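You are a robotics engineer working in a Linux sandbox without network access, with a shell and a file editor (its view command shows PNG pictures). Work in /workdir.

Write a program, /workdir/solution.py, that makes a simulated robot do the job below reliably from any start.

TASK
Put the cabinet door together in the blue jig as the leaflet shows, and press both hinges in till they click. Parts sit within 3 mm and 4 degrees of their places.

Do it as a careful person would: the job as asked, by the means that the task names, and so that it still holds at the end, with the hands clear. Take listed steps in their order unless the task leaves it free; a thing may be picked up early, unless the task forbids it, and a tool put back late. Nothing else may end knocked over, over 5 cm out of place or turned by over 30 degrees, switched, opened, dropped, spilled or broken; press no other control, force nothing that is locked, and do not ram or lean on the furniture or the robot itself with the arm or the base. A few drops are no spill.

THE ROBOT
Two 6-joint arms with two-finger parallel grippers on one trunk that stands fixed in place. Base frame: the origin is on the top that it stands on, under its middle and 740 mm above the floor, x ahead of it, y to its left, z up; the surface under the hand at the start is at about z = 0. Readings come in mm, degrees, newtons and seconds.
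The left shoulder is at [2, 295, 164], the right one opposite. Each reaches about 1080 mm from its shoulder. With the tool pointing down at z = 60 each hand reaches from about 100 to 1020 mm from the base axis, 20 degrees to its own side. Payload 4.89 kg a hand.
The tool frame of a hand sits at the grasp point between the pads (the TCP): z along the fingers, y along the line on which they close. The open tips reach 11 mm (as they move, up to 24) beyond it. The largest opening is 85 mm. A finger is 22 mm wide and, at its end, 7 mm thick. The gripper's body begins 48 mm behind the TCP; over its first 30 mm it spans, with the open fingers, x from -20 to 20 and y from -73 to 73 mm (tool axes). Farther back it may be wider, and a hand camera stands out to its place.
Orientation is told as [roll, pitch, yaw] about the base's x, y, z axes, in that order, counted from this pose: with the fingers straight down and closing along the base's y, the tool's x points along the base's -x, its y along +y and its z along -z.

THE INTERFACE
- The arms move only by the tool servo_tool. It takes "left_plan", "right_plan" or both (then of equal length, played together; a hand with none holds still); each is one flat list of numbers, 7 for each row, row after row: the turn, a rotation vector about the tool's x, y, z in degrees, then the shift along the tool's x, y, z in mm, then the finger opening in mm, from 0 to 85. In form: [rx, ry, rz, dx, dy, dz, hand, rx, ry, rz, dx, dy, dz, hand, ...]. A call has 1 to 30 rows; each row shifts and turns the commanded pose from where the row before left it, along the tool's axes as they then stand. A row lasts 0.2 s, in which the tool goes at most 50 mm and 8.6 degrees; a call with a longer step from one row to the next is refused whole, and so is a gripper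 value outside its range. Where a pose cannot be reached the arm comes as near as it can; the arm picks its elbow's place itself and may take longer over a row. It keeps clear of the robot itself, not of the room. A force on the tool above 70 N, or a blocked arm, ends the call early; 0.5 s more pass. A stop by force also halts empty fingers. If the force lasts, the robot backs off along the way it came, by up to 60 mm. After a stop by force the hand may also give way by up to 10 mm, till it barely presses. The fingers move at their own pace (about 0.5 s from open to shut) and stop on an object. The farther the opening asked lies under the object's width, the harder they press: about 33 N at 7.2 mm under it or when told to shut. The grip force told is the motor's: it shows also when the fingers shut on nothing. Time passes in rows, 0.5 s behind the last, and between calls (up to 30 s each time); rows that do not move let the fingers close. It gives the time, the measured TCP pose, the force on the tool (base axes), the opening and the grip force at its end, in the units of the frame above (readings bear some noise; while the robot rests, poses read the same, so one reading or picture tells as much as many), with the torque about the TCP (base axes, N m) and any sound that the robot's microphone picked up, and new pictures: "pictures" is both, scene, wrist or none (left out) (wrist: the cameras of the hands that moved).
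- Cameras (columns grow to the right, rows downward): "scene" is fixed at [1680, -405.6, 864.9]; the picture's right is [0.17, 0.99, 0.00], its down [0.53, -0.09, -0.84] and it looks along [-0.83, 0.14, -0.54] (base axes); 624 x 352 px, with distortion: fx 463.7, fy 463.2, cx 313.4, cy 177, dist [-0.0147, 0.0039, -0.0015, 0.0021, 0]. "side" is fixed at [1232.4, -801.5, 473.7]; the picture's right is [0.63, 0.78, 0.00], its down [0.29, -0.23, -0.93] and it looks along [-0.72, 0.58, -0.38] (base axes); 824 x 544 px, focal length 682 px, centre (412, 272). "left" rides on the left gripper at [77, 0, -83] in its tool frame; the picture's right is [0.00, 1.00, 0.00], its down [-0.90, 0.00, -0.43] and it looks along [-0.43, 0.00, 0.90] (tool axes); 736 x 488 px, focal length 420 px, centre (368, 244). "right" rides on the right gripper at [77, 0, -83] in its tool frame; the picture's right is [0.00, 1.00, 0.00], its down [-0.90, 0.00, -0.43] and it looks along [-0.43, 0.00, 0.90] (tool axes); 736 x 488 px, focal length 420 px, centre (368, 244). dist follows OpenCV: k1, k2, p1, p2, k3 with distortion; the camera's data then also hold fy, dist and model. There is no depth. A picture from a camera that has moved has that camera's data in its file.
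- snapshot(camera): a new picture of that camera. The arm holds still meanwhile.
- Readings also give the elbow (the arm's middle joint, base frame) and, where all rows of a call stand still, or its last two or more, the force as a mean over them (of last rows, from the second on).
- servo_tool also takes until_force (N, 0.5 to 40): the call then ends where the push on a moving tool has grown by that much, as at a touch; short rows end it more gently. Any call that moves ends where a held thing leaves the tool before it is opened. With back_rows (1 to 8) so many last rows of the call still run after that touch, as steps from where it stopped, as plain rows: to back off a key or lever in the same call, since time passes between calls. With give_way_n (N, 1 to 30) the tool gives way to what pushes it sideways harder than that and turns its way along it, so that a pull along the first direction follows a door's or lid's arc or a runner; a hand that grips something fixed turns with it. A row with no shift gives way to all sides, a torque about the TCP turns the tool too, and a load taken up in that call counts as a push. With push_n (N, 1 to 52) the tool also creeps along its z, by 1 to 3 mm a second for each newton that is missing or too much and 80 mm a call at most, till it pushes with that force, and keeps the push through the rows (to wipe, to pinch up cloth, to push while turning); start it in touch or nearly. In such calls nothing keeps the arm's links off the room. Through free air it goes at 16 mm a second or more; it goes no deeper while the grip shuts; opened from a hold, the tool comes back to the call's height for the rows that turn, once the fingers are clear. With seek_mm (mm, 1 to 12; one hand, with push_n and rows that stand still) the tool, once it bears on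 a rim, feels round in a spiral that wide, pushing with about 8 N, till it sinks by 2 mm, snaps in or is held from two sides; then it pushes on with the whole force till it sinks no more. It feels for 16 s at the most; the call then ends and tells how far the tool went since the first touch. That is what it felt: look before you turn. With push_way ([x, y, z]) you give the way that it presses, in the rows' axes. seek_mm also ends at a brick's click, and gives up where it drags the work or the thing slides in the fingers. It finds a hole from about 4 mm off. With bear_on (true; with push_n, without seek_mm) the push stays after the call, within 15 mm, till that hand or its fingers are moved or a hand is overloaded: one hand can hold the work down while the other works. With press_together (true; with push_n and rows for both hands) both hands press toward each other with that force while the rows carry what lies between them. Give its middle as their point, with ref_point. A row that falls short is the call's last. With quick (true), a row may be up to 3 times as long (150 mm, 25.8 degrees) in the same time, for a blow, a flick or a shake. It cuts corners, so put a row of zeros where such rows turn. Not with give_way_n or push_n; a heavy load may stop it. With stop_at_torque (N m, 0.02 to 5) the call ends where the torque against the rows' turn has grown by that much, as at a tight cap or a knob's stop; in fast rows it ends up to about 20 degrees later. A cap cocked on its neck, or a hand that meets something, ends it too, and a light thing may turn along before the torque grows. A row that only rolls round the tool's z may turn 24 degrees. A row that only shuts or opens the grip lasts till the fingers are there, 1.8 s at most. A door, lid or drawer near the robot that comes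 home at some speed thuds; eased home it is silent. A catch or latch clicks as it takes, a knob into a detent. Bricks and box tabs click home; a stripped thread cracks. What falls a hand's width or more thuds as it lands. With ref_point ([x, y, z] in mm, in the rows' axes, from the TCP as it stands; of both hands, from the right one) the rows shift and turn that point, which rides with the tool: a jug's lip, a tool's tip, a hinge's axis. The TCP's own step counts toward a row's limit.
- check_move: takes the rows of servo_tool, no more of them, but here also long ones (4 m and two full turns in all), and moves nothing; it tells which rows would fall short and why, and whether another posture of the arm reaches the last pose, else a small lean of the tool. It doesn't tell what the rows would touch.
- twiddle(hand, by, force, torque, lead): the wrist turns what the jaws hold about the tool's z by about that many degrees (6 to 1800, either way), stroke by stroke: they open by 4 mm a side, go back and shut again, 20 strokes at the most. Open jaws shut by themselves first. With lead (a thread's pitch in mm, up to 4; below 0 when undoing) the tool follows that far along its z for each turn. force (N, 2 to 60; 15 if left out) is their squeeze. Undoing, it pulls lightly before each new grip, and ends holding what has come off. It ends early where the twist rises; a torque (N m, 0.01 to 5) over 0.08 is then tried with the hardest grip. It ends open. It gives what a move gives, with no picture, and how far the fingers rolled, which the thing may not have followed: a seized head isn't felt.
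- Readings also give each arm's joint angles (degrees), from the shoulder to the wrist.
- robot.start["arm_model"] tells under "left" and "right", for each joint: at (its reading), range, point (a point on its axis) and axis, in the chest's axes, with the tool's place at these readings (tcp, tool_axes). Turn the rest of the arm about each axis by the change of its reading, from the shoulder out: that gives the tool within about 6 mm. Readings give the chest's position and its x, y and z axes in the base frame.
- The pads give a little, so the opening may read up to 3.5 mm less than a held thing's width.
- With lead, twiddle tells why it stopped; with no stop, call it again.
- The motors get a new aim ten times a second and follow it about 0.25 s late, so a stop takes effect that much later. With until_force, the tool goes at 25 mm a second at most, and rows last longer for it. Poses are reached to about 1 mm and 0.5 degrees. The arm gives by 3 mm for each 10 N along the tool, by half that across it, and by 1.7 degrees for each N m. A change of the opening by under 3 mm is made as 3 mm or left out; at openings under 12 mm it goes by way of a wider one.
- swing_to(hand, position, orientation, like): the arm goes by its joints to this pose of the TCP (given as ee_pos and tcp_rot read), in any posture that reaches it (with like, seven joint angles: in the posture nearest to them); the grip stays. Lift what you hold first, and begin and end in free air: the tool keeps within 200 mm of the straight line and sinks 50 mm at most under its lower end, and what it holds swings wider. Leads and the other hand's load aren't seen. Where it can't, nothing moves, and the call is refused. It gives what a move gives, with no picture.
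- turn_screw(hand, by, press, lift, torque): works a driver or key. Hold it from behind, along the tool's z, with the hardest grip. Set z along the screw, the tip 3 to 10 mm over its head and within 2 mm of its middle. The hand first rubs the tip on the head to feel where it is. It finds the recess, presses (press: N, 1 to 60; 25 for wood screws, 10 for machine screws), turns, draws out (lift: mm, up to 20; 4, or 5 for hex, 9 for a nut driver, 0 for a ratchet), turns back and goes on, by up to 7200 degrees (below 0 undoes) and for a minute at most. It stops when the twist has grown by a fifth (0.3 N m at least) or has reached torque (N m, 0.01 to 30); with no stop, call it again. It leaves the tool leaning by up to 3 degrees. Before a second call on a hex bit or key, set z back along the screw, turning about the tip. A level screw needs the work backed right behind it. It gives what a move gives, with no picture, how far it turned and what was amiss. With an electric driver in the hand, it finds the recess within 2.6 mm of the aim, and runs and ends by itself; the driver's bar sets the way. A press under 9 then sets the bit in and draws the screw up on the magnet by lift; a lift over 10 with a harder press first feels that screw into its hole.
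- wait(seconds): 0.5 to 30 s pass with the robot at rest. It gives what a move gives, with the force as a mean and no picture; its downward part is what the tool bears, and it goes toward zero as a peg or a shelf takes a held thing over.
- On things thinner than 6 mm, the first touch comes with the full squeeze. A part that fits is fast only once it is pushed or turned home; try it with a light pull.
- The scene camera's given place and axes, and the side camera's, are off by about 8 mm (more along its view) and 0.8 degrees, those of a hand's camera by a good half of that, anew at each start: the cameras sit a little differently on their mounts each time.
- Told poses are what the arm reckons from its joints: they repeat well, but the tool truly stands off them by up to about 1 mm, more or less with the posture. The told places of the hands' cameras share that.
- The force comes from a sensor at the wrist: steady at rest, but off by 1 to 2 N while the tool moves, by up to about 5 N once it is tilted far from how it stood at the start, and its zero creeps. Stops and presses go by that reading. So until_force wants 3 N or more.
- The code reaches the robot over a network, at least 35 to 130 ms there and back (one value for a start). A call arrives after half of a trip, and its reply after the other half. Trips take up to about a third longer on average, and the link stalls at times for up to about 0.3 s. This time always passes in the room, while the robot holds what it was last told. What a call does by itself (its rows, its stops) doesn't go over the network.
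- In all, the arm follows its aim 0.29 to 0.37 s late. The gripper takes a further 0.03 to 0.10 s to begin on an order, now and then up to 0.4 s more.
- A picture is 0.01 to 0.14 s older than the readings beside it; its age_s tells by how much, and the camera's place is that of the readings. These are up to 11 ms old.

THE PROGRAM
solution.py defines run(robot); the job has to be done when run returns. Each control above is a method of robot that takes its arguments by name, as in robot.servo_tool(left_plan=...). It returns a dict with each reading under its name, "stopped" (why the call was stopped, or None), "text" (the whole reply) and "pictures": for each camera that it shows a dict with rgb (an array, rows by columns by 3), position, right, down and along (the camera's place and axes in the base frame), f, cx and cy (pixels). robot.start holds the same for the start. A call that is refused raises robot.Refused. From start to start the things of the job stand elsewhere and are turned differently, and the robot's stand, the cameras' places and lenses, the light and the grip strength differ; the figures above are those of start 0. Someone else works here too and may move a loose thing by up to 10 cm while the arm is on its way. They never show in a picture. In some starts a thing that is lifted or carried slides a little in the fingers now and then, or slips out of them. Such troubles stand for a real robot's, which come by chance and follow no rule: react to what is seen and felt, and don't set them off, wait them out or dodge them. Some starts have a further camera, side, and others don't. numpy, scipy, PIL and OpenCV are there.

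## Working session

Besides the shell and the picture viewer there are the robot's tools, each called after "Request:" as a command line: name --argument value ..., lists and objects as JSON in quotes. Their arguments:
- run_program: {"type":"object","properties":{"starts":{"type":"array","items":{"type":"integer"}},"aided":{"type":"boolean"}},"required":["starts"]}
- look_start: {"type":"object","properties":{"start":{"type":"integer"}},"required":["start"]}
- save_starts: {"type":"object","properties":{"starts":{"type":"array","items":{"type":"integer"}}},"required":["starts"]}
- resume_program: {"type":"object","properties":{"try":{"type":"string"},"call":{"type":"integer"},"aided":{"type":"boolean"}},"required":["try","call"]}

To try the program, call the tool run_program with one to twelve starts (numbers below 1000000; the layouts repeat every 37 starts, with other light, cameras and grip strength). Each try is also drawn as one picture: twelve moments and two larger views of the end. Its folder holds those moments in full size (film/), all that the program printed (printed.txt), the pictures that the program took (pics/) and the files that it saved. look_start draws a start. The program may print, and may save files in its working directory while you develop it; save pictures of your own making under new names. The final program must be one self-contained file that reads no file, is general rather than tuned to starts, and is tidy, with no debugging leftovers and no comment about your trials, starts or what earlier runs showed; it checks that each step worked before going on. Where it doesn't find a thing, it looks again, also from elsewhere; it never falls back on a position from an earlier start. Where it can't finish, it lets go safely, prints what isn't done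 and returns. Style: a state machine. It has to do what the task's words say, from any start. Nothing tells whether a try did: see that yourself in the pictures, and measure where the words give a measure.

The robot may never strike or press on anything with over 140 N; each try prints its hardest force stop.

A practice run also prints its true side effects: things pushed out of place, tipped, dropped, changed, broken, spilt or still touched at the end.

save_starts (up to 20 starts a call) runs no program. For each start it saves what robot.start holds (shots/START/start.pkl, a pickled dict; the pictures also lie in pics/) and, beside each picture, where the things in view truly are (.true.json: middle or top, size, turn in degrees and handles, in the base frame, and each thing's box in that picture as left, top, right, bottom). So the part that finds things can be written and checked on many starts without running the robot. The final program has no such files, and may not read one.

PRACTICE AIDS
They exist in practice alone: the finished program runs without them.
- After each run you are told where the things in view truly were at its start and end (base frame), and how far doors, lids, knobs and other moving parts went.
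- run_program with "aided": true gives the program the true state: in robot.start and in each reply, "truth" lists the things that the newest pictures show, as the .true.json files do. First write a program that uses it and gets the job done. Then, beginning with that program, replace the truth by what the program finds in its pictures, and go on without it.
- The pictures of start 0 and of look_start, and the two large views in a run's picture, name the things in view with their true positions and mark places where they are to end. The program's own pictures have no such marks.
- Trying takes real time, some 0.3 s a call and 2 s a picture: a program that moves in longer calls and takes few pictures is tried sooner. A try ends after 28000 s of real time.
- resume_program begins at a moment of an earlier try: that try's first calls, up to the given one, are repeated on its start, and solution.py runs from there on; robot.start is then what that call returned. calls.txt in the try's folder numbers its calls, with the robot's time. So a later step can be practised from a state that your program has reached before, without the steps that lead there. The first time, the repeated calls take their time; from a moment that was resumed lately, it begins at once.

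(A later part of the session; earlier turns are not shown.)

```bash
cd /workdir; cat src/p4_vision.py src/p4b_search.py
```

```text
# ---------------------------------------------------------------- seeing

class Thing:
    """A shape at a pose.  slack is how far a fit may move it: mm and degrees on its own axes."""

    def __init__(self, kind, T=None, slack=None):
        self.kind, self.pose, self.slack = kind, T, slack
        self.shape = KIT if kind == 'kit' else SHAPES[kind]
        self.support = self.seen = self.merit = 0.0

    @property
    def middle(self):
        return moved(self.pose, self.shape.middle[None])[0]

    @property
    def solids(self):
        return self.shape.solids.at(self.pose)


def solids_of(things, base=None):
    return Solids((base.faces if base else []) + [f for thing in things for f in thing.solids.faces])


class Sight:
    """A camera's place and lens, and what of the robot stands in its way."""

    def __init__(self, T, lens, size, fingers=None, balls=None):
        self.pose, self.lens, self.size = T, np.array(lens, float), np.array(size)
        self.fingers, self.balls = fingers, balls

    def local(self, points):
        return (points - self.pose[:3, 3]) @ self.pose[:3, :3]

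    def pixels(self, points):
        p = self.local(points)
        return p[..., :2] / np.maximum(p[..., 2:], 1) * self.lens[0] + self.lens[1:]

    def rays(self, pixels):
        return np.c_[(pixels - self.lens[1:]) / self.lens[0], np.ones(len(pixels))] @ self.pose[:3, :3].T

    def robot_hit(self, rays):
        """Per ray: the share of its length at which it meets the robot."""
        share = np.full(len(rays), np.inf)
        if self.fingers is not None:
            share = self.fingers.hit(np.zeros(3), rays @ self.pose[:3, :3], 1.2)[0]
        if self.balls is not None:
            to, length = self.balls[:, :3] - self.pose[:3, 3], np.linalg.norm(rays, axis=1)
            along = (rays / length[:, None]).astype(np.float32) @ to.T.astype(np.float32)
            inside = along ** 2 - ((to ** 2).sum(1) - self.balls[:, 3] ** 2).astype(np.float32)
            enter = np.where((inside > 0) & (along > 0), along - np.sqrt(abs(inside)), np.inf)
            share = np.minimum(share, enter.min(1) / length)
        return share

    def shows(self, points, solids):
        uv = self.pixels(points)
        shown = ((uv > 5) & (uv < self.size - 6)).all(1) & (self.local(points)[:, 2] > 25)
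        rays = points[shown] - self.pose[:3, 3]
        shown[shown] = (solids.hit(self.pose[:3, 3], rays, -0.12)[0] >= 1) & (self.robot_hit(rays) >= 1)
        return shown

    def lone_edges(self, thing, solids):
        """Which edge points show, and for each of them 1 / the number of edges that run together there."""
        world = moved(thing.pose, thing.shape.edges)
        shown = self.shows(world, solids)
        if shown.sum() < 3:
            return shown, np.ones(shown.sum())
        uv, along = self.edge_terms(thing, shown)[:2]
        world, tangents = world[shown], thing.shape.tangents[shown] @ thing.pose[:3, :3].T
        spacing = thing.shape.step * self.lens[0] / self.local(world)[:, 2]
        i, j = cKDTree(uv).query_pairs(np.median(spacing) / 2 + 3, output_type='ndarray').T
        apart = uv[j] - uv[i]
        together = ((abs((along[i] * along[j]).sum(1)) > 0.9) & (abs((apart * along[i]).sum(1)) < spacing[i] / 2)
                    & (abs(apart[:, 0] * along[i, 1] - apart[:, 1] * along[i, 0]) < 2.5)
                    & (np.linalg.norm(np.cross(world[j] - world[i], tangents[i]), axis=1) > 0.8))
        return shown, 1 / (1 + np.bincount(np.r_[i[together], j[together]], minlength=len(uv)))

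    def edge_terms(self, thing, chosen):
        """For edge points: pixel, direction in the picture, and how the distance across the
        edge changes with a step of the thing and with a step of the camera."""
        points, R = thing.shape.edges[chosen], thing.pose[:3, :3]
        world = moved(thing.pose, points)
        uv, p = self.pixels(world), self.local(world)
        along = (self.pixels(world + 0.1 * thing.shape.tangents[chosen] @ R.T) - uv) * p[:, 2:] / self.lens[0] * 10
        facing = np.clip(np.linalg.norm(along, axis=1) * 2 - 0.3, 0, 1)
        along = unit(along)
        across = np.c_[-along[:, 1], along[:, 0]]
        g = np.c_[across, -(across * p[:, :2]).sum(1) / p[:, 2]] * self.lens[0] / p[:, 2:]
        h = g @ self.pose[:3, :3].T @ R
        return uv, along, facing, np.c_[h, np.radians(np.cross(points, h))], -np.c_[g, np.radians(np.cross(p, g))]

    def knowledge(self, thing, solids):
        """The information matrix that this sight gives about the thing's pose."""
        shown, lone = self.lone_edges(thing, solids)
        if len(lone) < 3:
            return np.zeros((6, 6))
        _, _, facing, J, _ = self.edge_terms(thing, shown)
        sharp = J.T @ (J * (0.02 * thing.shape.step * facing * lone ** 2)[:, None])
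        return sharp @ np.linalg.inv(np.eye(6) + np.diag([0.02] * 3 + [0.005] * 3) @ sharp)


class View(Sight):
    """A picture with its camera's pose."""

    def __init__(self, picture, camera, mount=np.eye(4), fingers=None, balls=None):
        rgb = np.ascontiguousarray(picture['rgb'][..., :3], np.uint8)
        f, cx, cy = picture['f'], picture['cx'] - 0.5, picture['cy'] - 0.5
        if picture.get('dist') is not None:
            lens = np.array([[f, 0, cx], [0, picture.get('fy', f), cy], [0, 0, 1.0]])
            plain = np.array([[f, 0, cx], [0, f, cy], [0, 0, 1.0]])
            rgb = cv2.undistort(rgb, lens, np.array(picture['dist'], float), None, plain)
        turned = Rotation.from_matrix(np.array([picture[k] for k in ('right', 'down', 'along')]).T)
        self.told, self.camera = pose(turned.as_matrix(), picture['position']), camera
        super().__init__(self.told @ mount, (f, cx, cy), rgb.shape[1::-1], fingers, balls)
        self.wobble = np.zeros(6)
        self.image = cv2.GaussianBlur(rgb.astype(np.float32), (0, 0), 0.7)

    def tints(self):
        """Per pixel: log red over green, log blue over green, log green."""
        log = np.log(cv2.GaussianBlur(self.image, (0, 0), 0.9) + 4)
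        return log[..., 0] - log[..., 1], log[..., 2] - log[..., 1], log[..., 1]

    def edge_offsets(self, uv, along, reach):
        """How far across each expected edge the picture's edge lies, and how clear it is."""
        across = np.c_[-along[:, 1], along[:, 0]]
        steps = np.arange(-reach - 1, reach + 1.01, 0.5)
        profile = 0
        for k in (-2, 0, 2):
            at = (uv[:, None] + steps[:, None] * across[:, None] + k * along[:, None]).astype(np.float32)
            profile = profile + cv2.remap(self.image, at[..., 0], at[..., 1], cv2.INTER_CUBIC,
                                          borderMode=cv2.BORDER_REPLICATE) / 3
        slope = np.linalg.norm(profile[:, 2:] - profile[:, :-2], axis=2)
        before, here, after, steps = slope[:, :-2], slope[:, 1:-1], slope[:, 2:], steps[2:-2]
        peaks = (here > before) & (here >= after) & (here > 3)
        merit = peaks * np.sqrt(here) * np.exp(-0.5 * (steps / (0.6 * reach)) ** 2)
        best = (np.arange(len(uv)), merit.argmax(1))
        bend = np.minimum(before[best] - 2 * here[best] + after[best], -1e-6)
        offset = steps[best[1]] + np.clip(0.25 * (before[best] - after[best]) / bend, -0.5, 0.5)
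        return offset, (merit[best] > 0) * np.minimum(here[best] / 14, 1)


WOBBLE = np.array([0.45] * 3 + [0.06] * 3)      # the arm's true pose about its told one
MOUNT_SLACK = np.array([4.0, 4.0, 8.0] + [0.5] * 3)


def align(views, things, reaches, mounts=None, hiding=(), wobble=False):
    """Moves the things that have slack till their edges lie on those in the pictures.

    The other things are landmarks; the hiding ones only stand in the way.  With wobble, each
    camera's pose is fitted too, and with mounts its seat on the hand.  Each thing is told the
    share of its visible edges that were found, and how many there are.
    """
    loose = [t for t in things if t.slack is not None]
    cameras = list(mounts or ())
    shaky = views if wobble else []
    slack = np.concatenate([t.slack for t in loose] + [MOUNT_SLACK] * len(cameras) + [WOBBLE] * len(shaky))
    blocks = np.arange(len(slack)).reshape(-1, 6)
    origins = [t.pose for t in loose]
    seats = [view.pose @ inv(from_step(view.wobble)) for view in shaky]
    state = np.concatenate([np.zeros(6 * len(loose))] + [to_step(mounts[c]) for c in cameras]
                           + [view.wobble for view in shaky])
    for turn_number, reach in enumerate(reaches):
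        if turn_number in (0, len(reaches) // 2, len(reaches) - 1):
            solids = solids_of([*things, *hiding])
            edges = [[view.lone_edges(thing, solids) for thing in things] for view in views]
        normal, pull = np.diag(slack ** -2.0), -state / slack ** 2
        found, visible = np.zeros((2, len(things)))
        for v, view in enumerate(views):
            for i, (thing, (shown, lone)) in enumerate(zip(things, edges[v])):
                if len(lone) < 3:
                    continue
                uv, along, facing, by_thing, by_camera = view.edge_terms(thing, shown)
                offset, clear = view.edge_offsets(uv, along, reach)
                weight = 0.15 * clear * facing * lone ** 2 / (1 + (offset / (0.3 * reach)) ** 2)
                counts = facing * lone * thing.shape.weights[shown]
                found[i] += counts @ (np.minimum(2 * clear, 1) * (abs(offset) < 1.2))
                visible[i] += counts.sum()
                terms = [(blocks[len(loose) + len(cameras) + v], by_camera)] if wobble else []
                if view.camera in cameras:
                    terms.append((blocks[len(loose) + cameras.index(view.camera)], by_camera))
                if thing in loose:
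                    terms.append((blocks[loose.index(thing)], by_thing))
                if terms:
                    index, J = np.concatenate([t[0] for t in terms]), np.hstack([t[1] for t in terms])
                    normal[np.ix_(index, index)] += J.T @ (J * weight[:, None])
                    pull[index] += J.T @ (weight * offset)
        state = state + np.linalg.solve(normal, pull) * (1.5 if reach > 2 else 1)
        steps = state.reshape(-1, 6)
        for thing, origin, step in zip(loose, origins, steps):
            thing.pose = origin @ from_step(step)
        for camera, step in zip(cameras, steps[len(loose):]):
            mounts[camera] = from_step(step)
        for view, seat, step in zip(shaky, seats, steps[len(loose) + len(cameras):]):
            view.wobble = step
            view.pose = (view.told @ mounts[view.camera] if view.camera in cameras else seat) @ from_step(step)
    for thing, good, count in zip(things, found, visible):
        thing.support, thing.seen = good / max(count, 1), count


def lookup(image, uv):
    """The image's values at pixels, and which pixels lie in it."""
    size = np.array(image.shape[1::-1])
    inside = ((uv > 0) & (uv < size - 1)).all(-1)
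    at = (np.clip(uv, 0, size - 1) + 0.5).astype(np.int32)
    return image[at[..., 1], at[..., 0]], inside


def climb(poses, merit, spreads, keep, tries=16):
    """Improves the best poses by random steps of shrinking spread; the best comes first."""
    for spread, count in zip(spreads, keep):
        poses = poses[np.argsort(-merit(poses, spread))[:count]]
        for _ in range(3):
            steps = RNG.normal(size=(len(poses), tries, 6)) * spread * (RNG.random((len(poses), tries, 6)) < 0.6)
            steps[:, 0] = 0
            near = poses[:, None] @ from_step(steps.reshape(-1, 6)).reshape(-1, tries, 4, 4)
            best = merit(near.reshape(-1, 4, 4), spread).reshape(-1, tries).argmax(1)
            poses = near[np.arange(len(poses)), best]
    return poses[np.argsort(-merit(poses, spreads[-1]))]


def spot_kit(views):
    """The kit's rough pose, from the green of the board and the blue of the jig; and how well it fits."""
    board = np.array([(x, y, 12) for x in np.linspace(-395, 395, 24) for y in np.linspace(-148, 148, 9)
                      if abs(x) > 185 or y < 0])
    rim = np.array([(x, y, 0) for x in np.linspace(-410, 410, 24) for y in (-182, 182)]
                   + [(x, y, 0) for x in (-432, 432) for y in np.linspace(-160, 160, 12)])
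    jig = np.array([(x, y, 24) for x in np.linspace(-165, 165, 10) for y in (18, 70, 122)]
                   + [(s * 155, 60, z) for s in SIDES for z in np.linspace(60, 215, 10)])
    maps = []
    for view in views:
        red, blue, _ = view.tints()
        is_blue = (blue - red > 0.35) & (blue > 0.08)
        maps.append((((red < -0.05) & (blue < -0.05)).astype(np.float32), is_blue.astype(np.float32)))

    def merit(poses, _=None):
        total = 0
        for points, colour, sign in ((board, 0, 1), (rim, 0, -1), (jig, 1, 1)):
            world = moved(poses, points)
            seen = [lookup(m[colour], view.pixels(world)) for view, m in zip(views, maps)]
            count = sum(inside.sum(1) for _, inside in seen)
            total = total + sign * sum((value * inside).sum(1) for value, inside in seen) / (count + len(points) / 4)
        return total

    grid = box(np.arange(200, 900, 50), np.arange(-600, 600, 50), (0,))
    poses = (shift(grid)[:, None] @ turn(Z, np.arange(0, 360, 15))).reshape(-1, 4, 4)
    flat = np.array([1, 1, 0, 0, 0, 0.25])
    best = climb(poses, merit, [25 * flat, 10 * flat, 3 * flat], [30, 8, 3])[:1]
    return best[0], merit(best)[0]


# ---------------------------------------------------------------- finding the parts

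class Clues:
    """What one picture says about where a part may be: pixels that nothing known explains, and edges."""

    CELL = 4

    def __init__(self, view, kit, known, near=None):
        self.view = view
        self.range = view.pose[2, 3] - 30 if near is None else max(view.local(near)[2], 80)
        columns, rows = view.size // self.CELL
        grid = np.stack(np.meshgrid(np.arange(columns), np.arange(rows)), -1).reshape(-1, 2)
        rays, eye = view.rays((grid + 0.5) * self.CELL - 0.5), view.pose[:3, 3]
        depth, which = solids_of([kit] + known).hit(eye, rays)
        ground = np.where(which < 0, 3, np.append(KIT_COLOURS, 4)[np.minimum(which, len(KIT_COLOURS))])
        robot = view.robot_hit(rays)
        table = moved(inv(kit.pose), eye + rays * (-eye[2] / np.minimum(rays[:, 2:], -1e-6)))
        beyond = (abs(table[:, 0]) > 640) | (table[:, 1] < -330) | (table[:, 1] > np.where(table[:, 0] < 10, 175, 230))
        ground[(ground == 3) & beyond] = 4
        ground[robot < depth] = 4

        def spread_out(values):
            return cv2.resize(values.reshape(rows, columns), tuple(view.size), interpolation=cv2.INTER_NEAREST)

        red, blue, light = view.tints()
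        green = (red < -0.05) & (blue < -0.12) & (light > 3.8)
        if green.sum() < 500:
            red, blue, light = red + 0.17, blue + 0.29, light - 4.8
        else:
            red, blue, light = (c - np.median(c[green]) for c in (red, blue, light))
        unlike = [(np.hypot(red, blue) - 0.13) / 0.05, (0.3 - blue + red) / 0.15,
                  np.maximum((light + 0.1) / 0.15, np.minimum(red - blue - 0.15, light + 0.8) / 0.08),
                  (np.maximum(blue + 0.12, 0) * 0.85 + (0.39 - red) * 0.55 - 0.12) / 0.06, np.zeros_like(red)]
        self.strange = np.ones_like(red)
        for colour, measure in enumerate(unlike):
            near = cv2.dilate(spread_out((ground == colour).astype(np.uint8)), np.ones((5, 5))) > 0
            self.strange[near] = np.clip(measure[near], -1, self.strange[near])
        self.depth = spread_out(np.minimum(depth, robot).astype(np.float32))

        gx, gy = (cv2.Sobel(np.log(view.image + 12), cv2.CV_32F, *d) / 8 for d in ((1, 0), (0, 1)))
        grain = np.stack([(gy * gy - gx * gx).sum(2), -2 * (gx * gy).sum(2)], -1)
        power = np.linalg.norm(grain, axis=2, keepdims=True)
        self.grains = {0: grain / (power + 0.004)}

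    def grain(self, level):
        """The edges' doubled directions, blurred over 2 ** level pixels."""
        if level not in self.grains:
            self.grains[level] = cv2.GaussianBlur(self.grains[0], (0, 0), 2 ** level) * np.hypot(1, 0.7 * 2 ** level)
        return self.grains[level]

    def _sample(self, image, p):
        uv = p[..., :2] / np.maximum(p[..., 2:], 1) * self.view.lens[0] + self.view.lens[1:]
        depth, inside = lookup(self.depth, uv)
        return lookup(image, uv)[0], inside & (p[..., 2] < depth + 8) & (p[..., 2] > 25)

    def at(self, points):
        value, shown = self._sample(self.strange, self.view.local(points))
        return value * shown

    def merit(self, shape, poses, blur, count):
        """For each pose: how well the shape covers strange pixels, and its edges lie on edges."""
        merits = np.zeros(len(poses))
        middles = moved(poses, shape.middle[None])[:, 0]
        uv, distance = self.view.pixels(middles), self.view.local(middles)[:, 2]
        border = np.ptp(shape.corners, axis=0).max() / 2 * self.view.lens[0] / np.maximum(distance[:, None], 1)
        near = ((uv > -border) & (uv < self.view.size + border)).all(1) & (distance > 0)
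        if not near.any():
            return merits
        M = (inv(self.view.pose) @ poses[near]).astype(np.float32)
        turned = M[:, :3, :3].swapaxes(1, 2)
        p = moved(M, shape.skin[:count].astype(np.float32))
        facing = -(shape.normals[:count].astype(np.float32) @ turned * p).sum(2) / np.linalg.norm(p, axis=2)
        value, shown = self._sample(self.strange, p)
        nearness = np.minimum(self.range / np.maximum(p[..., 2], 1), 1.5) ** 2
        cover = (np.maximum(facing, 0) * nearness * value * shown).mean(1)

        some = shape.outline[:count]
        p, t = moved(M, shape.edges[some].astype(np.float32)), shape.tangents[some].astype(np.float32) @ turned
        front = np.minimum(*((shape.sides[some, k].astype(np.float32) @ turned * p).sum(2) for k in (0, 1))) < 0
        dx, dy = (t[..., k] - p[..., k] / np.maximum(p[..., 2], 1) * t[..., 2] for k in (0, 1))
        length = np.hypot(dx, dy) + 1e-6
        level = int(np.clip(np.round(np.log2(blur * self.view.lens[0] / np.median(distance[near]))), 0, 4))
        grain, shown = self._sample(self.grain(level), p)
        match = np.clip((grain[..., 0] * (dx * dx - dy * dy) + grain[..., 1] * 2 * dx * dy) / length ** 2, -0.2, 0.9)
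        merits[near] = 2.5 * cover + 2.5 * ((match - 0.15) * length * front * shown).mean(1)
        return merits


RESTS = {'plain stile': [(Z, 2), (-Z, 2), (Y, 1), (-Y, 1)],
         'bored stile': [(Z, 2), (-Z, 2), (Y, 1), (-Y, 1)],
         'panel': [(Z, 2), (Y, 2)],
         'rail': [(Y, 6), (X, 1), (-X, 1), (Z, 1), (Y + Z, 1), (Z - Y, 1)],
         'hinge': [(Z, 12), (-Z, 2), (Y, 1), (-Y, 1), (X, 1)]}      # a part's upward axis, and how usual it is
TWINS = {'plain stile': [turn(X, 180)], 'bored stile': [turn(X, 180), turn(Y, 180), turn(Z, 180)],
         'panel': [], 'rail': [turn(Z, 180)], 'hinge': []}           # turns that leave the outline nearly alike
FREE = np.array([8.0] * 3 + [8.0] * 3)


def guesses(kind, clue, count):
    """Resting poses that put the part on strange pixels, along the edges there; and the points at those pixels."""
    shape, view = SHAPES[kind], clue.view
    rows, columns = np.nonzero(cv2.erode(clue.strange, np.ones((4, 4))) > 0.5)
    if not len(rows):
        return np.zeros((0, 4, 4)), np.zeros((0, 3))
    pixels = np.c_[columns, rows][RNG.integers(0, len(rows), count)]
    grain = lookup(clue.grain(3), pixels)[0]
    angle = np.arctan2(grain[:, 1], grain[:, 0]) / 2
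    drop, aside = (view.rays(uv) for uv in (pixels, pixels + np.c_[np.cos(angle), np.sin(angle)]))
    drop, aside = (rays / np.minimum(rays[:, 2:], -1e-3) for rays in (drop, aside))
    yaw = np.degrees(np.arctan2(*(aside - drop).T[1::-1])) + 90 * RNG.integers(0, 4, count)
    wild = RNG.random((count, 1)) ** 2 * (0.25 if 'stile' in kind else 1)
    ups, shares = map(np.array, zip(*RESTS[kind]))
    ups = ups[RNG.choice(len(ups), count, p=shares / shares.sum())]
    lean = from_step(RNG.normal(size=(count, 6)) * wild * [0, 0, 0, 22, 22, 25])
    poses = turn(Z, yaw) @ lean @ inv(axes(ups, np.where(ups[:, :1] == 0, X, Y)))
    floor = RNG.choice([0, 12, 12, 12], count) + RNG.exponential(12, count) * (RNG.random(count) < 0.4)
    poses[:, 2, 3] = floor - moved(poses, shape.corners[::3])[..., 2].min(1)
    spots = moved(poses, shape.skin[RNG.integers(0, len(shape.skin), (count, 3))])
    spots = spots[np.arange(count), spots[..., 2].argmax(1)]
    points = view.pose[:3, 3] + drop * (spots[:, 2:] - view.pose[2, 3])
    return shift(points - spots) @ poses, points


def distinct(poses, count):
    """The first poses that differ from each other."""
    chosen = []
    for T in poses:
        if len(chosen) < count and all(gap(T, U)[0] > 3 or gap(T, U)[1] > 4 for U in chosen):
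            chosen.append(T)
    return chosen


def best_fit(kind, poses, clues, hiding, spreads, keep, resting=True):
    """Brings rough poses to fit the pictures; gives the best as a thing."""
    shape, views = SHAPES[kind], [clue.view for clue in clues]
    lever = np.minimum(np.degrees(2.5 / np.sqrt(np.ptp(shape.corners, axis=0) ** 2 @ (1 - np.eye(3)))), 2)

    solids = solids_of(hiding, TABLE.at(hiding[0].pose))
    probes = np.vstack([shape.corners[RNG.permutation(len(shape.corners))[:30]], shape.skin[:20]])

    def merit(poses, spread, count=90):
        total = sum(clue.merit(shape, poses, 0.8 * spread[0], count) for clue in clues)
        if resting and len(poses) < 3000:
            points = moved(poses, probes)
            height = solids.near(points[:, 0], 320).distance(points).min(1)
            total -= 0.1 * np.maximum(-height - 1 - spread[0] / 2, 0) + 0.03 * np.maximum(height - 5 - spread[0], 0)
        return total

    def polished(T):
        thing = Thing(kind, T, FREE)
        align(views, [thing], [5, 4, 4, 3, 3, 2, 2], hiding=hiding)
        thing.merit = max(merit(thing.pose[None], [1.0], 600)[0], 0) ** 0.5 * thing.support
        return thing

    steps = [s * np.r_[1, 1, 1, lever] for s in spreads]
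    things = [polished(T) for T in distinct(climb(poses, merit, steps, keep), 4)]
    best = max(things, key=lambda thing: thing.merit)
    for twin in [np.eye(4)] + TWINS[kind]:
        shaken = best.pose @ twin @ from_step(RNG.normal(size=(12, 6)) * 2 * steps[-1])
        things += [polished(T) for T in [best.pose @ twin] + distinct(climb(shaken, merit, steps[-2:], [12, 6]), 2)]
    return max(things, key=lambda thing: thing.merit)


def search(kind, views, kit, known, near=None):
    """Looks for a part of this kind among what the known things leave unexplained; None if it isn't there."""
    clues = [Clues(view, kit, known, near) for view in views]
    for _ in range(3):
        poses, points = map(np.concatenate, zip(*(guesses(kind, clue, 32000 // len(clues)) for clue in clues)))
        votes, local = np.array([clue.at(points) for clue in clues]), moved(inv(kit.pose), points)
        good = (abs(local[:, 0]) < 620) & (abs(local[:, 1] + 30) < 250)
        if near is not None:
            good &= np.linalg.norm(points[:, :2] - near[:2], axis=1) < 280
        liking = votes.sum(0) + 2 * np.minimum(votes, 0).sum(0) + RNG.normal(size=len(points)) * 1.5
        poses = poses[good][np.argsort(-liking[good])[:8000]]
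        if kind == 'panel':
            poses = np.concatenate([poses, [kit.pose @ PANEL_CLIPS]])
        if len(poses):
            thing = best_fit(kind, poses, clues, [kit] + known, [7, 4, 2, 1], [120, 50, 20, 10])
            if is_credible(thing, clues, [kit] + known):
                return thing
    return None


def refit(part, views, kit, known):
    """The part as these pictures show it near its known pose; None if it isn't there."""
    clues = [Clues(view, kit, known, part.middle) for view in views]
    poses = part.pose @ from_step(RNG.normal(size=(40, 6)) * np.linspace(0, 4, 40)[:, None])
    thing = best_fit(part.kind, poses, clues, [kit] + known, [2, 1], [16, 8])
    return thing if is_credible(thing, clues, [kit] + known) else None


def is_credible(thing, clues, hiding):
    """Whether the thing's edges were found, and its faces lie on pixels that nothing else explains."""
    points, normals = moved(thing.pose, thing.shape.skin), thing.shape.normals @ thing.pose[:3, :3].T
    solids, votes = solids_of([thing] + hiding), []
    for clue in clues:
        facing = (normals * unit(clue.view.pose[:3, 3] - points)).sum(1)
        votes.append(clue.at(points) * clue.view.shows(points, solids) * facing ** 2)
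    thing.cover = np.maximum(votes, 0).sum() / max(np.abs(votes).sum(), 2)
    return thing.seen > 60 and thing.support > 0.62 and thing.cover > (0.5 if thing.kind == 'hinge' else 0.72)


def slid_poses(part, tool, views, kit, known):
    """The likeliest poses of a held part that may have slid and turned between the fingers."""
    clues = [Clues(view, kit, known, part.middle) for view in views]
    pads, closing = tool @ shift(0, 0, 8), abs(tool[:3, 1] @ part.pose[:3, :3]) > 0.7
    steps = RNG.normal(size=(4000, 6)) * [10, 0, 10, 0, 14, 0]
    lever = np.degrees(2.5 / np.linalg.norm(np.ptp(part.shape.corners, axis=0)))
    poses = climb(pads @ from_step(steps) @ inv(pads) @ part.pose,
                  lambda poses, spread: sum(clue.merit(part.shape, poses, 0.8 * spread.max(), 120) for clue in clues),
                  [s * np.r_[~closing, closing * min(lever, 1)] for s in (3, 1.5, 0.7)], [60, 30, 16])
    return distinct(poses, 4)
```

```bash
cd /workdir; cat src/p5_arm.py src/p6_grasp.py
```

```text
# ---------------------------------------------------------------- moving

class Trouble(Exception):
    """A step did not work."""


class Dropped(Trouble):
    """A part left the fingers."""


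class Arm:
    """One arm with its gripper and camera."""

    def __init__(self, cell, hand):
        self.cell, self.hand = cell, hand
        self.linkage = Linkage(hand, cell.robot.start)
        self.aim = self.tool            # the commanded pose
        self.asked = 85.0               # the commanded opening
        self.held = self.grasp = self.width = None      # the part, its pose in the tool's frame, the opening
        self.stopped = None

    def reading(self, name):
        return np.array(self.cell.readings[f'{self.hand}_{name}'], float)

    @property
    def tool(self):
        turned = Rotation.from_euler('xyz', self.reading('tcp_rot'), degrees=True)
        return pose(turned.as_matrix(), self.reading('ee_pos')) @ DOWN

    @property
    def opening(self):
        return float(np.clip(self.reading('opening'), 0, 85))

    @property
    def force(self):
        return self.reading('ft_force')

    @property
    def joints(self):
        return np.delete(self.reading('joint angles'), 2)

    def balls(self):
        hand = gripper_balls(self.opening)
        return np.vstack([self.linkage.balls(self.joints)[0], np.c_[moved(self.tool, hand[:, :3]), hand[:, 3]]])

    def play(self, poses, **options):
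        """One call that leads the commanded pose through these poses, a row for each."""
        chain = np.concatenate([self.aim[None], poses])
        steps = to_step(inv(chain[:-1]) @ chain[1:])
        rows = np.c_[steps[:, 3:], steps[:, :3], np.full(len(steps), self.asked)]
        reply = self.cell.call('servo_tool', **{f'{self.hand}_plan': rows.ravel().tolist()}, **options)
        self.stopped = reply['stopped']
        self.aim = self.tool if self.stopped else poses[-1]
        if self.stopped and "row's line" in self.stopped:
            line = np.concatenate([between(a, b, np.linspace(0, 1, 21)) for a, b in zip(chain, chain[1:])])
            self.aim = line[np.add(*gap(line, self.tool)).argmin()]
        if self.held:
            self.held.pose = self.tool @ self.grasp
            if self.opening < self.width - 4:
                raise Dropped(f'the {self.held.kind} slipped out of the {self.hand} hand')
        return not self.stopped

    def follow(self, way, pace, turn_pace, **options):
        """Goes through closely spaced poses, easing in and out; the paces are per row."""
        way = np.concatenate([self.aim[None], way])
        distance, angle = gap(way[:-1], way[1:])
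        done = np.r_[0, np.cumsum(np.maximum(distance / pace, angle / turn_pace) + 1e-6)]
        legs = int(np.ceil(done[-1] / 25))
        length = done[-1] / legs
        count = int(np.ceil(length)) + (4 if pace > 5 else 0)
        speeds = np.minimum(np.minimum(np.arange(1, count + 1), np.arange(count, 0, -1)), 4 if pace > 5 else 1)
        for leg in range(legs):
            marks = np.interp((leg + np.cumsum(speeds) / speeds.sum()) * length, done, np.arange(len(way)))
            before = np.minimum(marks.astype(int), len(way) - 2)
            poses = np.stack([between(way[i], way[i + 1], m - i) for i, m in zip(before, marks)])
            if not self.play(poses, **options):
                return False
        return True

    def slide(self, T, pace=10.0, **options):
        """Goes straight to a pose; tells whether it got there unstopped."""
        return self.follow(between(self.aim, T, np.linspace(0, 1, 9)[1:]), pace, min(pace / 2, 6), **options)

    def feel(self, T, force=6.0, pace=2.0):
        """Goes slowly to a pose, stopping at a touch; tells whether it got there."""
        return self.slide(T, pace, until_force=force)

    def probe(self, T):
        """Goes a short way and rests; gives the force and the torque on the tool there."""
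        rows = 1 + int(gap(self.aim, T)[0] / 3)
        self.play(between(self.aim, T, np.minimum(np.arange(1, rows + 4) / rows, 1)))
        return np.array([self.force, self.reading('ft_torque')])

    def settle(self, T, within=0.9):
        """In free air: takes up what the measured pose is off by."""
        for _ in range(2):
            distance, angle = gap(self.tool, T)
            if distance < within and angle < 0.35:
                return
            self.aim = self.tool
            self.slide(T)

    def grip(self, opening):
        self.asked = float(np.clip(opening, 0, 85))
        self.play(np.stack([self.aim] * 4))

    def let_go(self):
        self.held = None
        self.grip(self.opening + 14)

    def travel(self, T, way=None):
        """Goes to a pose by a free way."""
        if way is None:
            way = self.cell.space(self).route(self.tool, T)
        if way is None:
            raise Trouble(f'no free way for the {self.hand} arm')
        poses = self.linkage.tool(way)
        poses[:, :3, 3] += T[:3, 3] - poses[-1, :3, 3]
        if not self.follow(poses[1:], *((28, 6) if self.held else (42, 7.5))):
            raise Trouble(f'the {self.hand} arm was {self.stopped}')
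        self.settle(T, 1.5)


class Cell:
    """The robot and what it knows of the things around it."""

    def __init__(self, robot):
        self.robot, self.readings = robot, robot.start
        self.arms = {hand: Arm(self, hand) for hand in HANDS}
        self.mounts = {hand: np.eye(4) for hand in HANDS}
        self.kit = Thing('kit')
        self.parts = []
        self.unknown = None             # the space of things that are not found yet

    def call(self, control, **arguments):
        try:
            self.readings = getattr(self.robot, control)(**arguments)
        except self.robot.Refused as refusal:
            raise Trouble(f'{control} was refused: {refusal}')
        return self.readings

    def things(self, without=()):
        return [self.kit] + [p for p in self.parts if p.pose is not None and p not in without]

    def space(self, arm, opening=None, without=(), load=None):
        """The room for an arm, with what it holds or with the given points as its load."""
        fixed = (TABLE + LEAFLET_SPACE).at(self.kit.pose)
        if self.unknown:
            fixed = fixed + self.unknown
        if load is None and arm.held:
            load = moved(arm.grasp, load_points(arm.held))
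        solids = solids_of(self.things((arm.held, *without)), fixed)
        return Space(arm.linkage, solids, self.arms[other(arm.hand)].balls(),
                     arm.opening if opening is None else opening, load, self.kit.pose)

    def blockers(self, camera):
        """The camera's own fingers, in its frame, and balls for the rest of the robot."""
        balls = np.vstack([arm.balls() for arm in self.arms.values() if arm.hand != camera])
        if camera not in HANDS:
            return None, balls
        arm = self.arms[camera]
        fingers = Solids.around(gripper_clouds(arm.opening)).at(inv(CAMERA @ self.mounts[camera]))
        return fingers, np.vstack([balls, arm.balls()[:26]])

    def view(self, camera, picture=None):
        picture = picture or self.robot.snapshot(camera=camera)['pictures'][camera]
        return View(picture, camera, self.mounts.get(camera, np.eye(4)), *self.blockers(camera))

    def first_view(self, arm, tools):
        """A picture from the first of these tool poses that the arm gets to; None if there is none."""
        space = self.space(arm)
        for T in tools[:6]:
            way = space.route(arm.tool, T)
            if way is not None:
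                arm.travel(T, way)
                return self.view(arm.hand)
        return None

    def look_from(self, arm, eye, target, down):
        """A picture from the free pose nearest to the wished one (kit frame)."""
        spread = np.linspace(0, 1, 400)[:, None]
        eyes = np.add(eye, RNG.normal(size=(400, 3)) * spread * 70)
        downs = down + RNG.normal(size=(400, 3)) * spread * 0.5
        along = unit(target - eyes)
        tools = self.kit.pose @ axes(along, np.cross(downs, along), eyes) @ inv(CAMERA)
        return self.first_view(arm, tools[self.space(arm).clearance(arm.linkage.joints(tools, JOINT_SPARE)) > 20])

    def look_at(self, arm, thing, earlier=(), focus=None, steepest=0.6, nearest=210):
        """A picture from where it adds most to what the earlier views tell about the thing."""
        points = thing.shape.corners if focus is None else focus
        target = moved(thing.pose, points).mean(0)
        away = unit(RNG.normal(size=(5000, 3)))
        away = away[away[:, 2] > steepest]
        eyes = target + away * (nearest + RNG.exponential(60, (len(away), 1)))
        cameras = axes(-away, RNG.normal(size=away.shape), eyes) @ turn(X, -9)
        tools = cameras @ inv(CAMERA)
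        q = arm.linkage.joints(tools, JOINT_SPARE)
        effort = abs(q - arm.joints) @ [1, 1, 1, 0.5, 0.5, 0.4]
        some = np.argsort(effort)[:500]
        some = some[self.space(arm).clearance(q[some]) > 22]
        some = RNG.permutation(some[:200])[:90]

        solids, like = solids_of(self.things()), self.robot.start['pictures'][arm.hand]
        known = np.diag(FREE ** -2) + sum(view.knowledge(thing, solids) for view in earlier)
        levers = np.concatenate([np.broadcast_to(np.eye(3), (len(points), 3, 3)),
                                 np.radians(np.cross(points[:, None], np.eye(3)))], 2).reshape(-1, 6)
        fingers, balls = self.blockers(arm.hand)
        costs = []
        for i in some:
            sight = Sight(cameras[i], (like['f'], like['cx'], like['cy']), like['rgb'].shape[1::-1], fingers, balls[:-26])
            doubt = np.linalg.inv(known + sight.knowledge(thing, solids))
            costs.append(np.log(((levers @ doubt) * levers).sum()) + effort[i] / 400)
        return self.first_view(arm, tools[some[np.argsort(costs)]])

    def park(self, arm):
        """Takes an arm out of the other one's way."""
        side = 1 if arm.hand == 'left' else -1
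        rest = shift(400, side * 440, 400) @ DOWN
        if gap(arm.tool, rest)[0] > 10:
            arm.travel(rest)


# ---------------------------------------------------------------- choosing grips

def both_ways(*values):
    return sorted({s * v for v in values for s in SIDES})


STILE_PINCHES = [(1, 19, box(both_ways(0, 25, 50), (0,), both_ways(0, 5.5, 12))),
                 (2, 57, box(both_ways(0, 25, 50), both_ways(0, 7), (0,)))]
# Per kind: the axis on which the fingers close, the width there, and places for the middle between the tips.
PINCHES = {'plain stile': STILE_PINCHES, 'bored stile': STILE_PINCHES,
           'panel': [(1, 5.6, box(both_ways(0, 35, 70, 82), (0,), both_ways(0, 28, 42)))],
           'rail': [(0, 57, box((0,), both_ways(0, 5.5, 7.5), both_ways(0, 10, 18, 26, 34))),
                    (1, 19, box(both_ways(0, 8), (0,), both_ways(0, 12, 24, 34)))],
           'hinge': [(1, 15.8, box((21, 27, 38, 50), (0,), (2.8, 5.5, 13))), (0, 34, box((0,), (0,), (-1.5,)))]}
BACKING = np.array([0, 6, 14, 24, 38, 60.0])    # stations on the way to a grip
LIFT = 35.0


RESTING = {'plain stile': [Z, -Z, Y, -Y], 'bored stile': [Z, -Z, Y, -Y], 'rail': [Y, -Y], 'panel': [Y, -Y], 'hinge': [Z]}
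NO_LOAD = np.zeros((0, 3))


class Grips:
    """Ways to hold a part at one width: tool poses in the part's frame, how good each is, the
    opening to come in with, and the goal (a pose and the gates before it) that they serve."""

    def __init__(self, axis, width, tools, merits, openings=None, goal=None):
        self.axis, self.width, self.tools, self.merits, self.goal = axis, width, tools, merits, goal
        self.openings = np.full(len(tools), width + 14.0) if openings is None else openings

    def only(self, chosen):
        return Grips(self.axis, self.width, self.tools[chosen], self.merits[chosen], self.openings[chosen], self.goal)


def pinches(kind, axis, width, tips):
    """The grips that close along this axis of the part with enough of the pads on it."""
    closing, solids = np.eye(3)[axis], SHAPES[kind].solids
    level = turn(closing, np.arange(0, 360, 15)) @ axes(np.roll(closing, 1), np.roll(closing, 2))
    turned = np.concatenate([level, level @ turn(Z, 180)])
    tools = (shift(tips)[:, None] @ turned @ shift(0, 0, -tip_reach(width))).reshape(-1, 4, 4)
    pad = box(np.linspace(-10, 10, 6), (0,), tip_reach(width) - np.linspace(1, 36, 14))
    touch = np.array([solids.distance(moved(tools, pad + s * (width / 2 - 1.5) * Y)) < 0 for s in SIDES])
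    area = touch.sum(2).min(0)
    balls = gripper_balls(width + 6)
    good = ((solids.distance(moved(tools, balls[:, :3])) - balls[:, 3]).min(1) > 1) & (area >= 12)
    middles = moved(tools[good], (touch.all(0)[good] @ pad / area[good, None])[:, None])[:, 0]
    slant = np.degrees(np.arccos(np.minimum(abs(tools[good, :3, 2]).max(1), 1)))
    return Grips(axis, width, tools[good], 0.7 * np.log(area[good]) - np.linalg.norm(middles, axis=1) / 35 - slant / 30)


GRIPS = {kind: [pinches(kind, *pinch) for pinch in ways] for kind, ways in PINCHES.items()}


def ranked(choice):
    """The grips one by one, the best first."""
    return sorted((grips.only(i) for grips in choice for i in range(len(grips.tools))), key=lambda grip: -grip.merits)


def best_merit(choice):
    return max([grips.merits.max() for grips in choice] + [-5])


def room(space, stations, least):
    """The least clearance over each row's stations (tool poses); rows under least aren't followed up."""
    gaps = np.full(len(stations[0]), np.inf)
    for tools in stations:
        live = gaps >= least
        if live.any():
            gaps[live] = np.minimum(gaps[live], space.clearance(space.linkage.joints(tools[live], JOINT_SPARE)))
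    return gaps


def backed(tools):
    return [tools @ shift(0, 0, -back) for back in BACKING]


def takeable(cell, arm, part, choice):
    """Those of the grips with which the arm can take the part where it lies."""
    found = []
    for grips in choice:
        tools = part.pose @ grips.tools
        shut = room(cell.space(arm, grips.width, [part], NO_LOAD), [tools, shift(0, 0, LIFT) @ tools], 0.9)
        gaps, openings = np.zeros((2, len(tools)))
        for play, least in ((24, 4), (16, 2.5), (10, 1.5)):
            left = (shut >= 0.9) & (openings == 0)
            coming = room(cell.space(arm, grips.width + play, load=NO_LOAD), backed(tools[left]), least)
            fits = np.flatnonzero(left)[coming >= least]
            gaps[fits] = np.minimum(coming[coming >= least], shut[fits] + 4)
            openings[fits] = grips.width + play
        merits = grips.merits + np.minimum(gaps, 6) / 6
        found.append(Grips(grips.axis, grips.width, grips.tools, merits, openings, grips.goal).only(openings > 0))
    return [grips for grips in found if len(grips.tools)]


def placeable(cell, arm, part, choice, goals):
    """Those of the grips with which the arm can bring the part to one of the goals, and leave it there."""
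    found = []
    for grips, (T, gates) in itertools.product(choice, goals):
        way = [shift(gate) @ T @ grips.tools for gate in [np.zeros(3), *gates]]
        gaps = room(cell.space(arm, grips.width, [part], NO_LOAD), way, 0.5)
        live = gaps >= 0.5
        leaving = room(cell.space(arm, grips.width + 14, [part], NO_LOAD), backed(way[0][live]), 0.5)
        gaps[live] = np.minimum(gaps[live] + 4, leaving)
        merits = grips.merits + np.minimum(gaps, 6) / 6
        found.append(Grips(grips.axis, grips.width, grips.tools, merits, grips.openings, (T, gates)).only(gaps >= 0.5))
    return [grips for grips in found if len(grips.tools)]


def resting_poses(cell, part, count=1500):
    """Poses in which the part would lie free on the board."""
    ups = np.array(RESTING[part.kind])[RNG.integers(0, len(RESTING[part.kind]), count)]
    yaws = RNG.integers(0, 2, count) * 180 + RNG.uniform(-1, 1, count) * (6 if 'stile' in part.kind else 90)
    poses = shift(RNG.uniform((-380, -140, 0), (380, 130, 0), (count, 3))) @ turn(Z, yaws) @ inv(axes(ups, X))
    poses[:, 2, 3] = BOARD_Z - moved(poses, part.shape.corners)[..., 2].min(1)
    points = moved(poses, load_points(part))
    others = solids_of(cell.things([part]))
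    apart = Solids(others.faces[1:]).distance(moved(cell.kit.pose, points)).min(1)
    return cell.kit.pose @ poses[(abs(points[..., :2]) < (400, 150)).all((1, 2)) & (apart > 14)]


def layable(cell, arm, part, choice, goals=()):
    """Those of the grips with which the arm can lay the part down, best where it can then be taken for a goal."""
    fitting = placeable(cell, arm, part, GRIPS[part.kind], goals)
    found, before = [], part.pose
    for T in resting_poses(cell, part):
        laying = placeable(cell, arm, part, choice, [(T, [LIFT * Z])])
        if laying:
            part.pose = T
            then = best_merit(takeable(cell, arm, part, fitting))
            part.pose = before
            for grips in laying:
                grips.merits += 2 * then - gap(before, T)[0] / 400
            found += laying
        if len(found) > 40:
            break
    return found


def load_points(part):
    return np.vstack([part.shape.corners[::max(1, len(part.shape.corners) // 30)], part.shape.skin[:60]])


def is_feasible(cell, arm, part, grip):
    """Whether there are free ways to the grip, and with the part from there to the first gate."""
    T, gates = grip.goal
    tool = part.pose @ grip.tools
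    if cell.space(arm, grip.openings).route(arm.tool, tool @ shift(0, 0, -BACKING[-1])) is None:
        return False
    carrying = cell.space(arm, grip.width, [part], moved(inv(grip.tools), load_points(part)))
    return carrying.route(shift(0, 0, LIFT) @ tool, shift(gates[0]) @ T @ grip.tools) is not None


def first_feasible(cell, arm, part, choice):
    return next((grip for grip in ranked(choice)[:20] if is_feasible(cell, arm, part, grip)), None)
```

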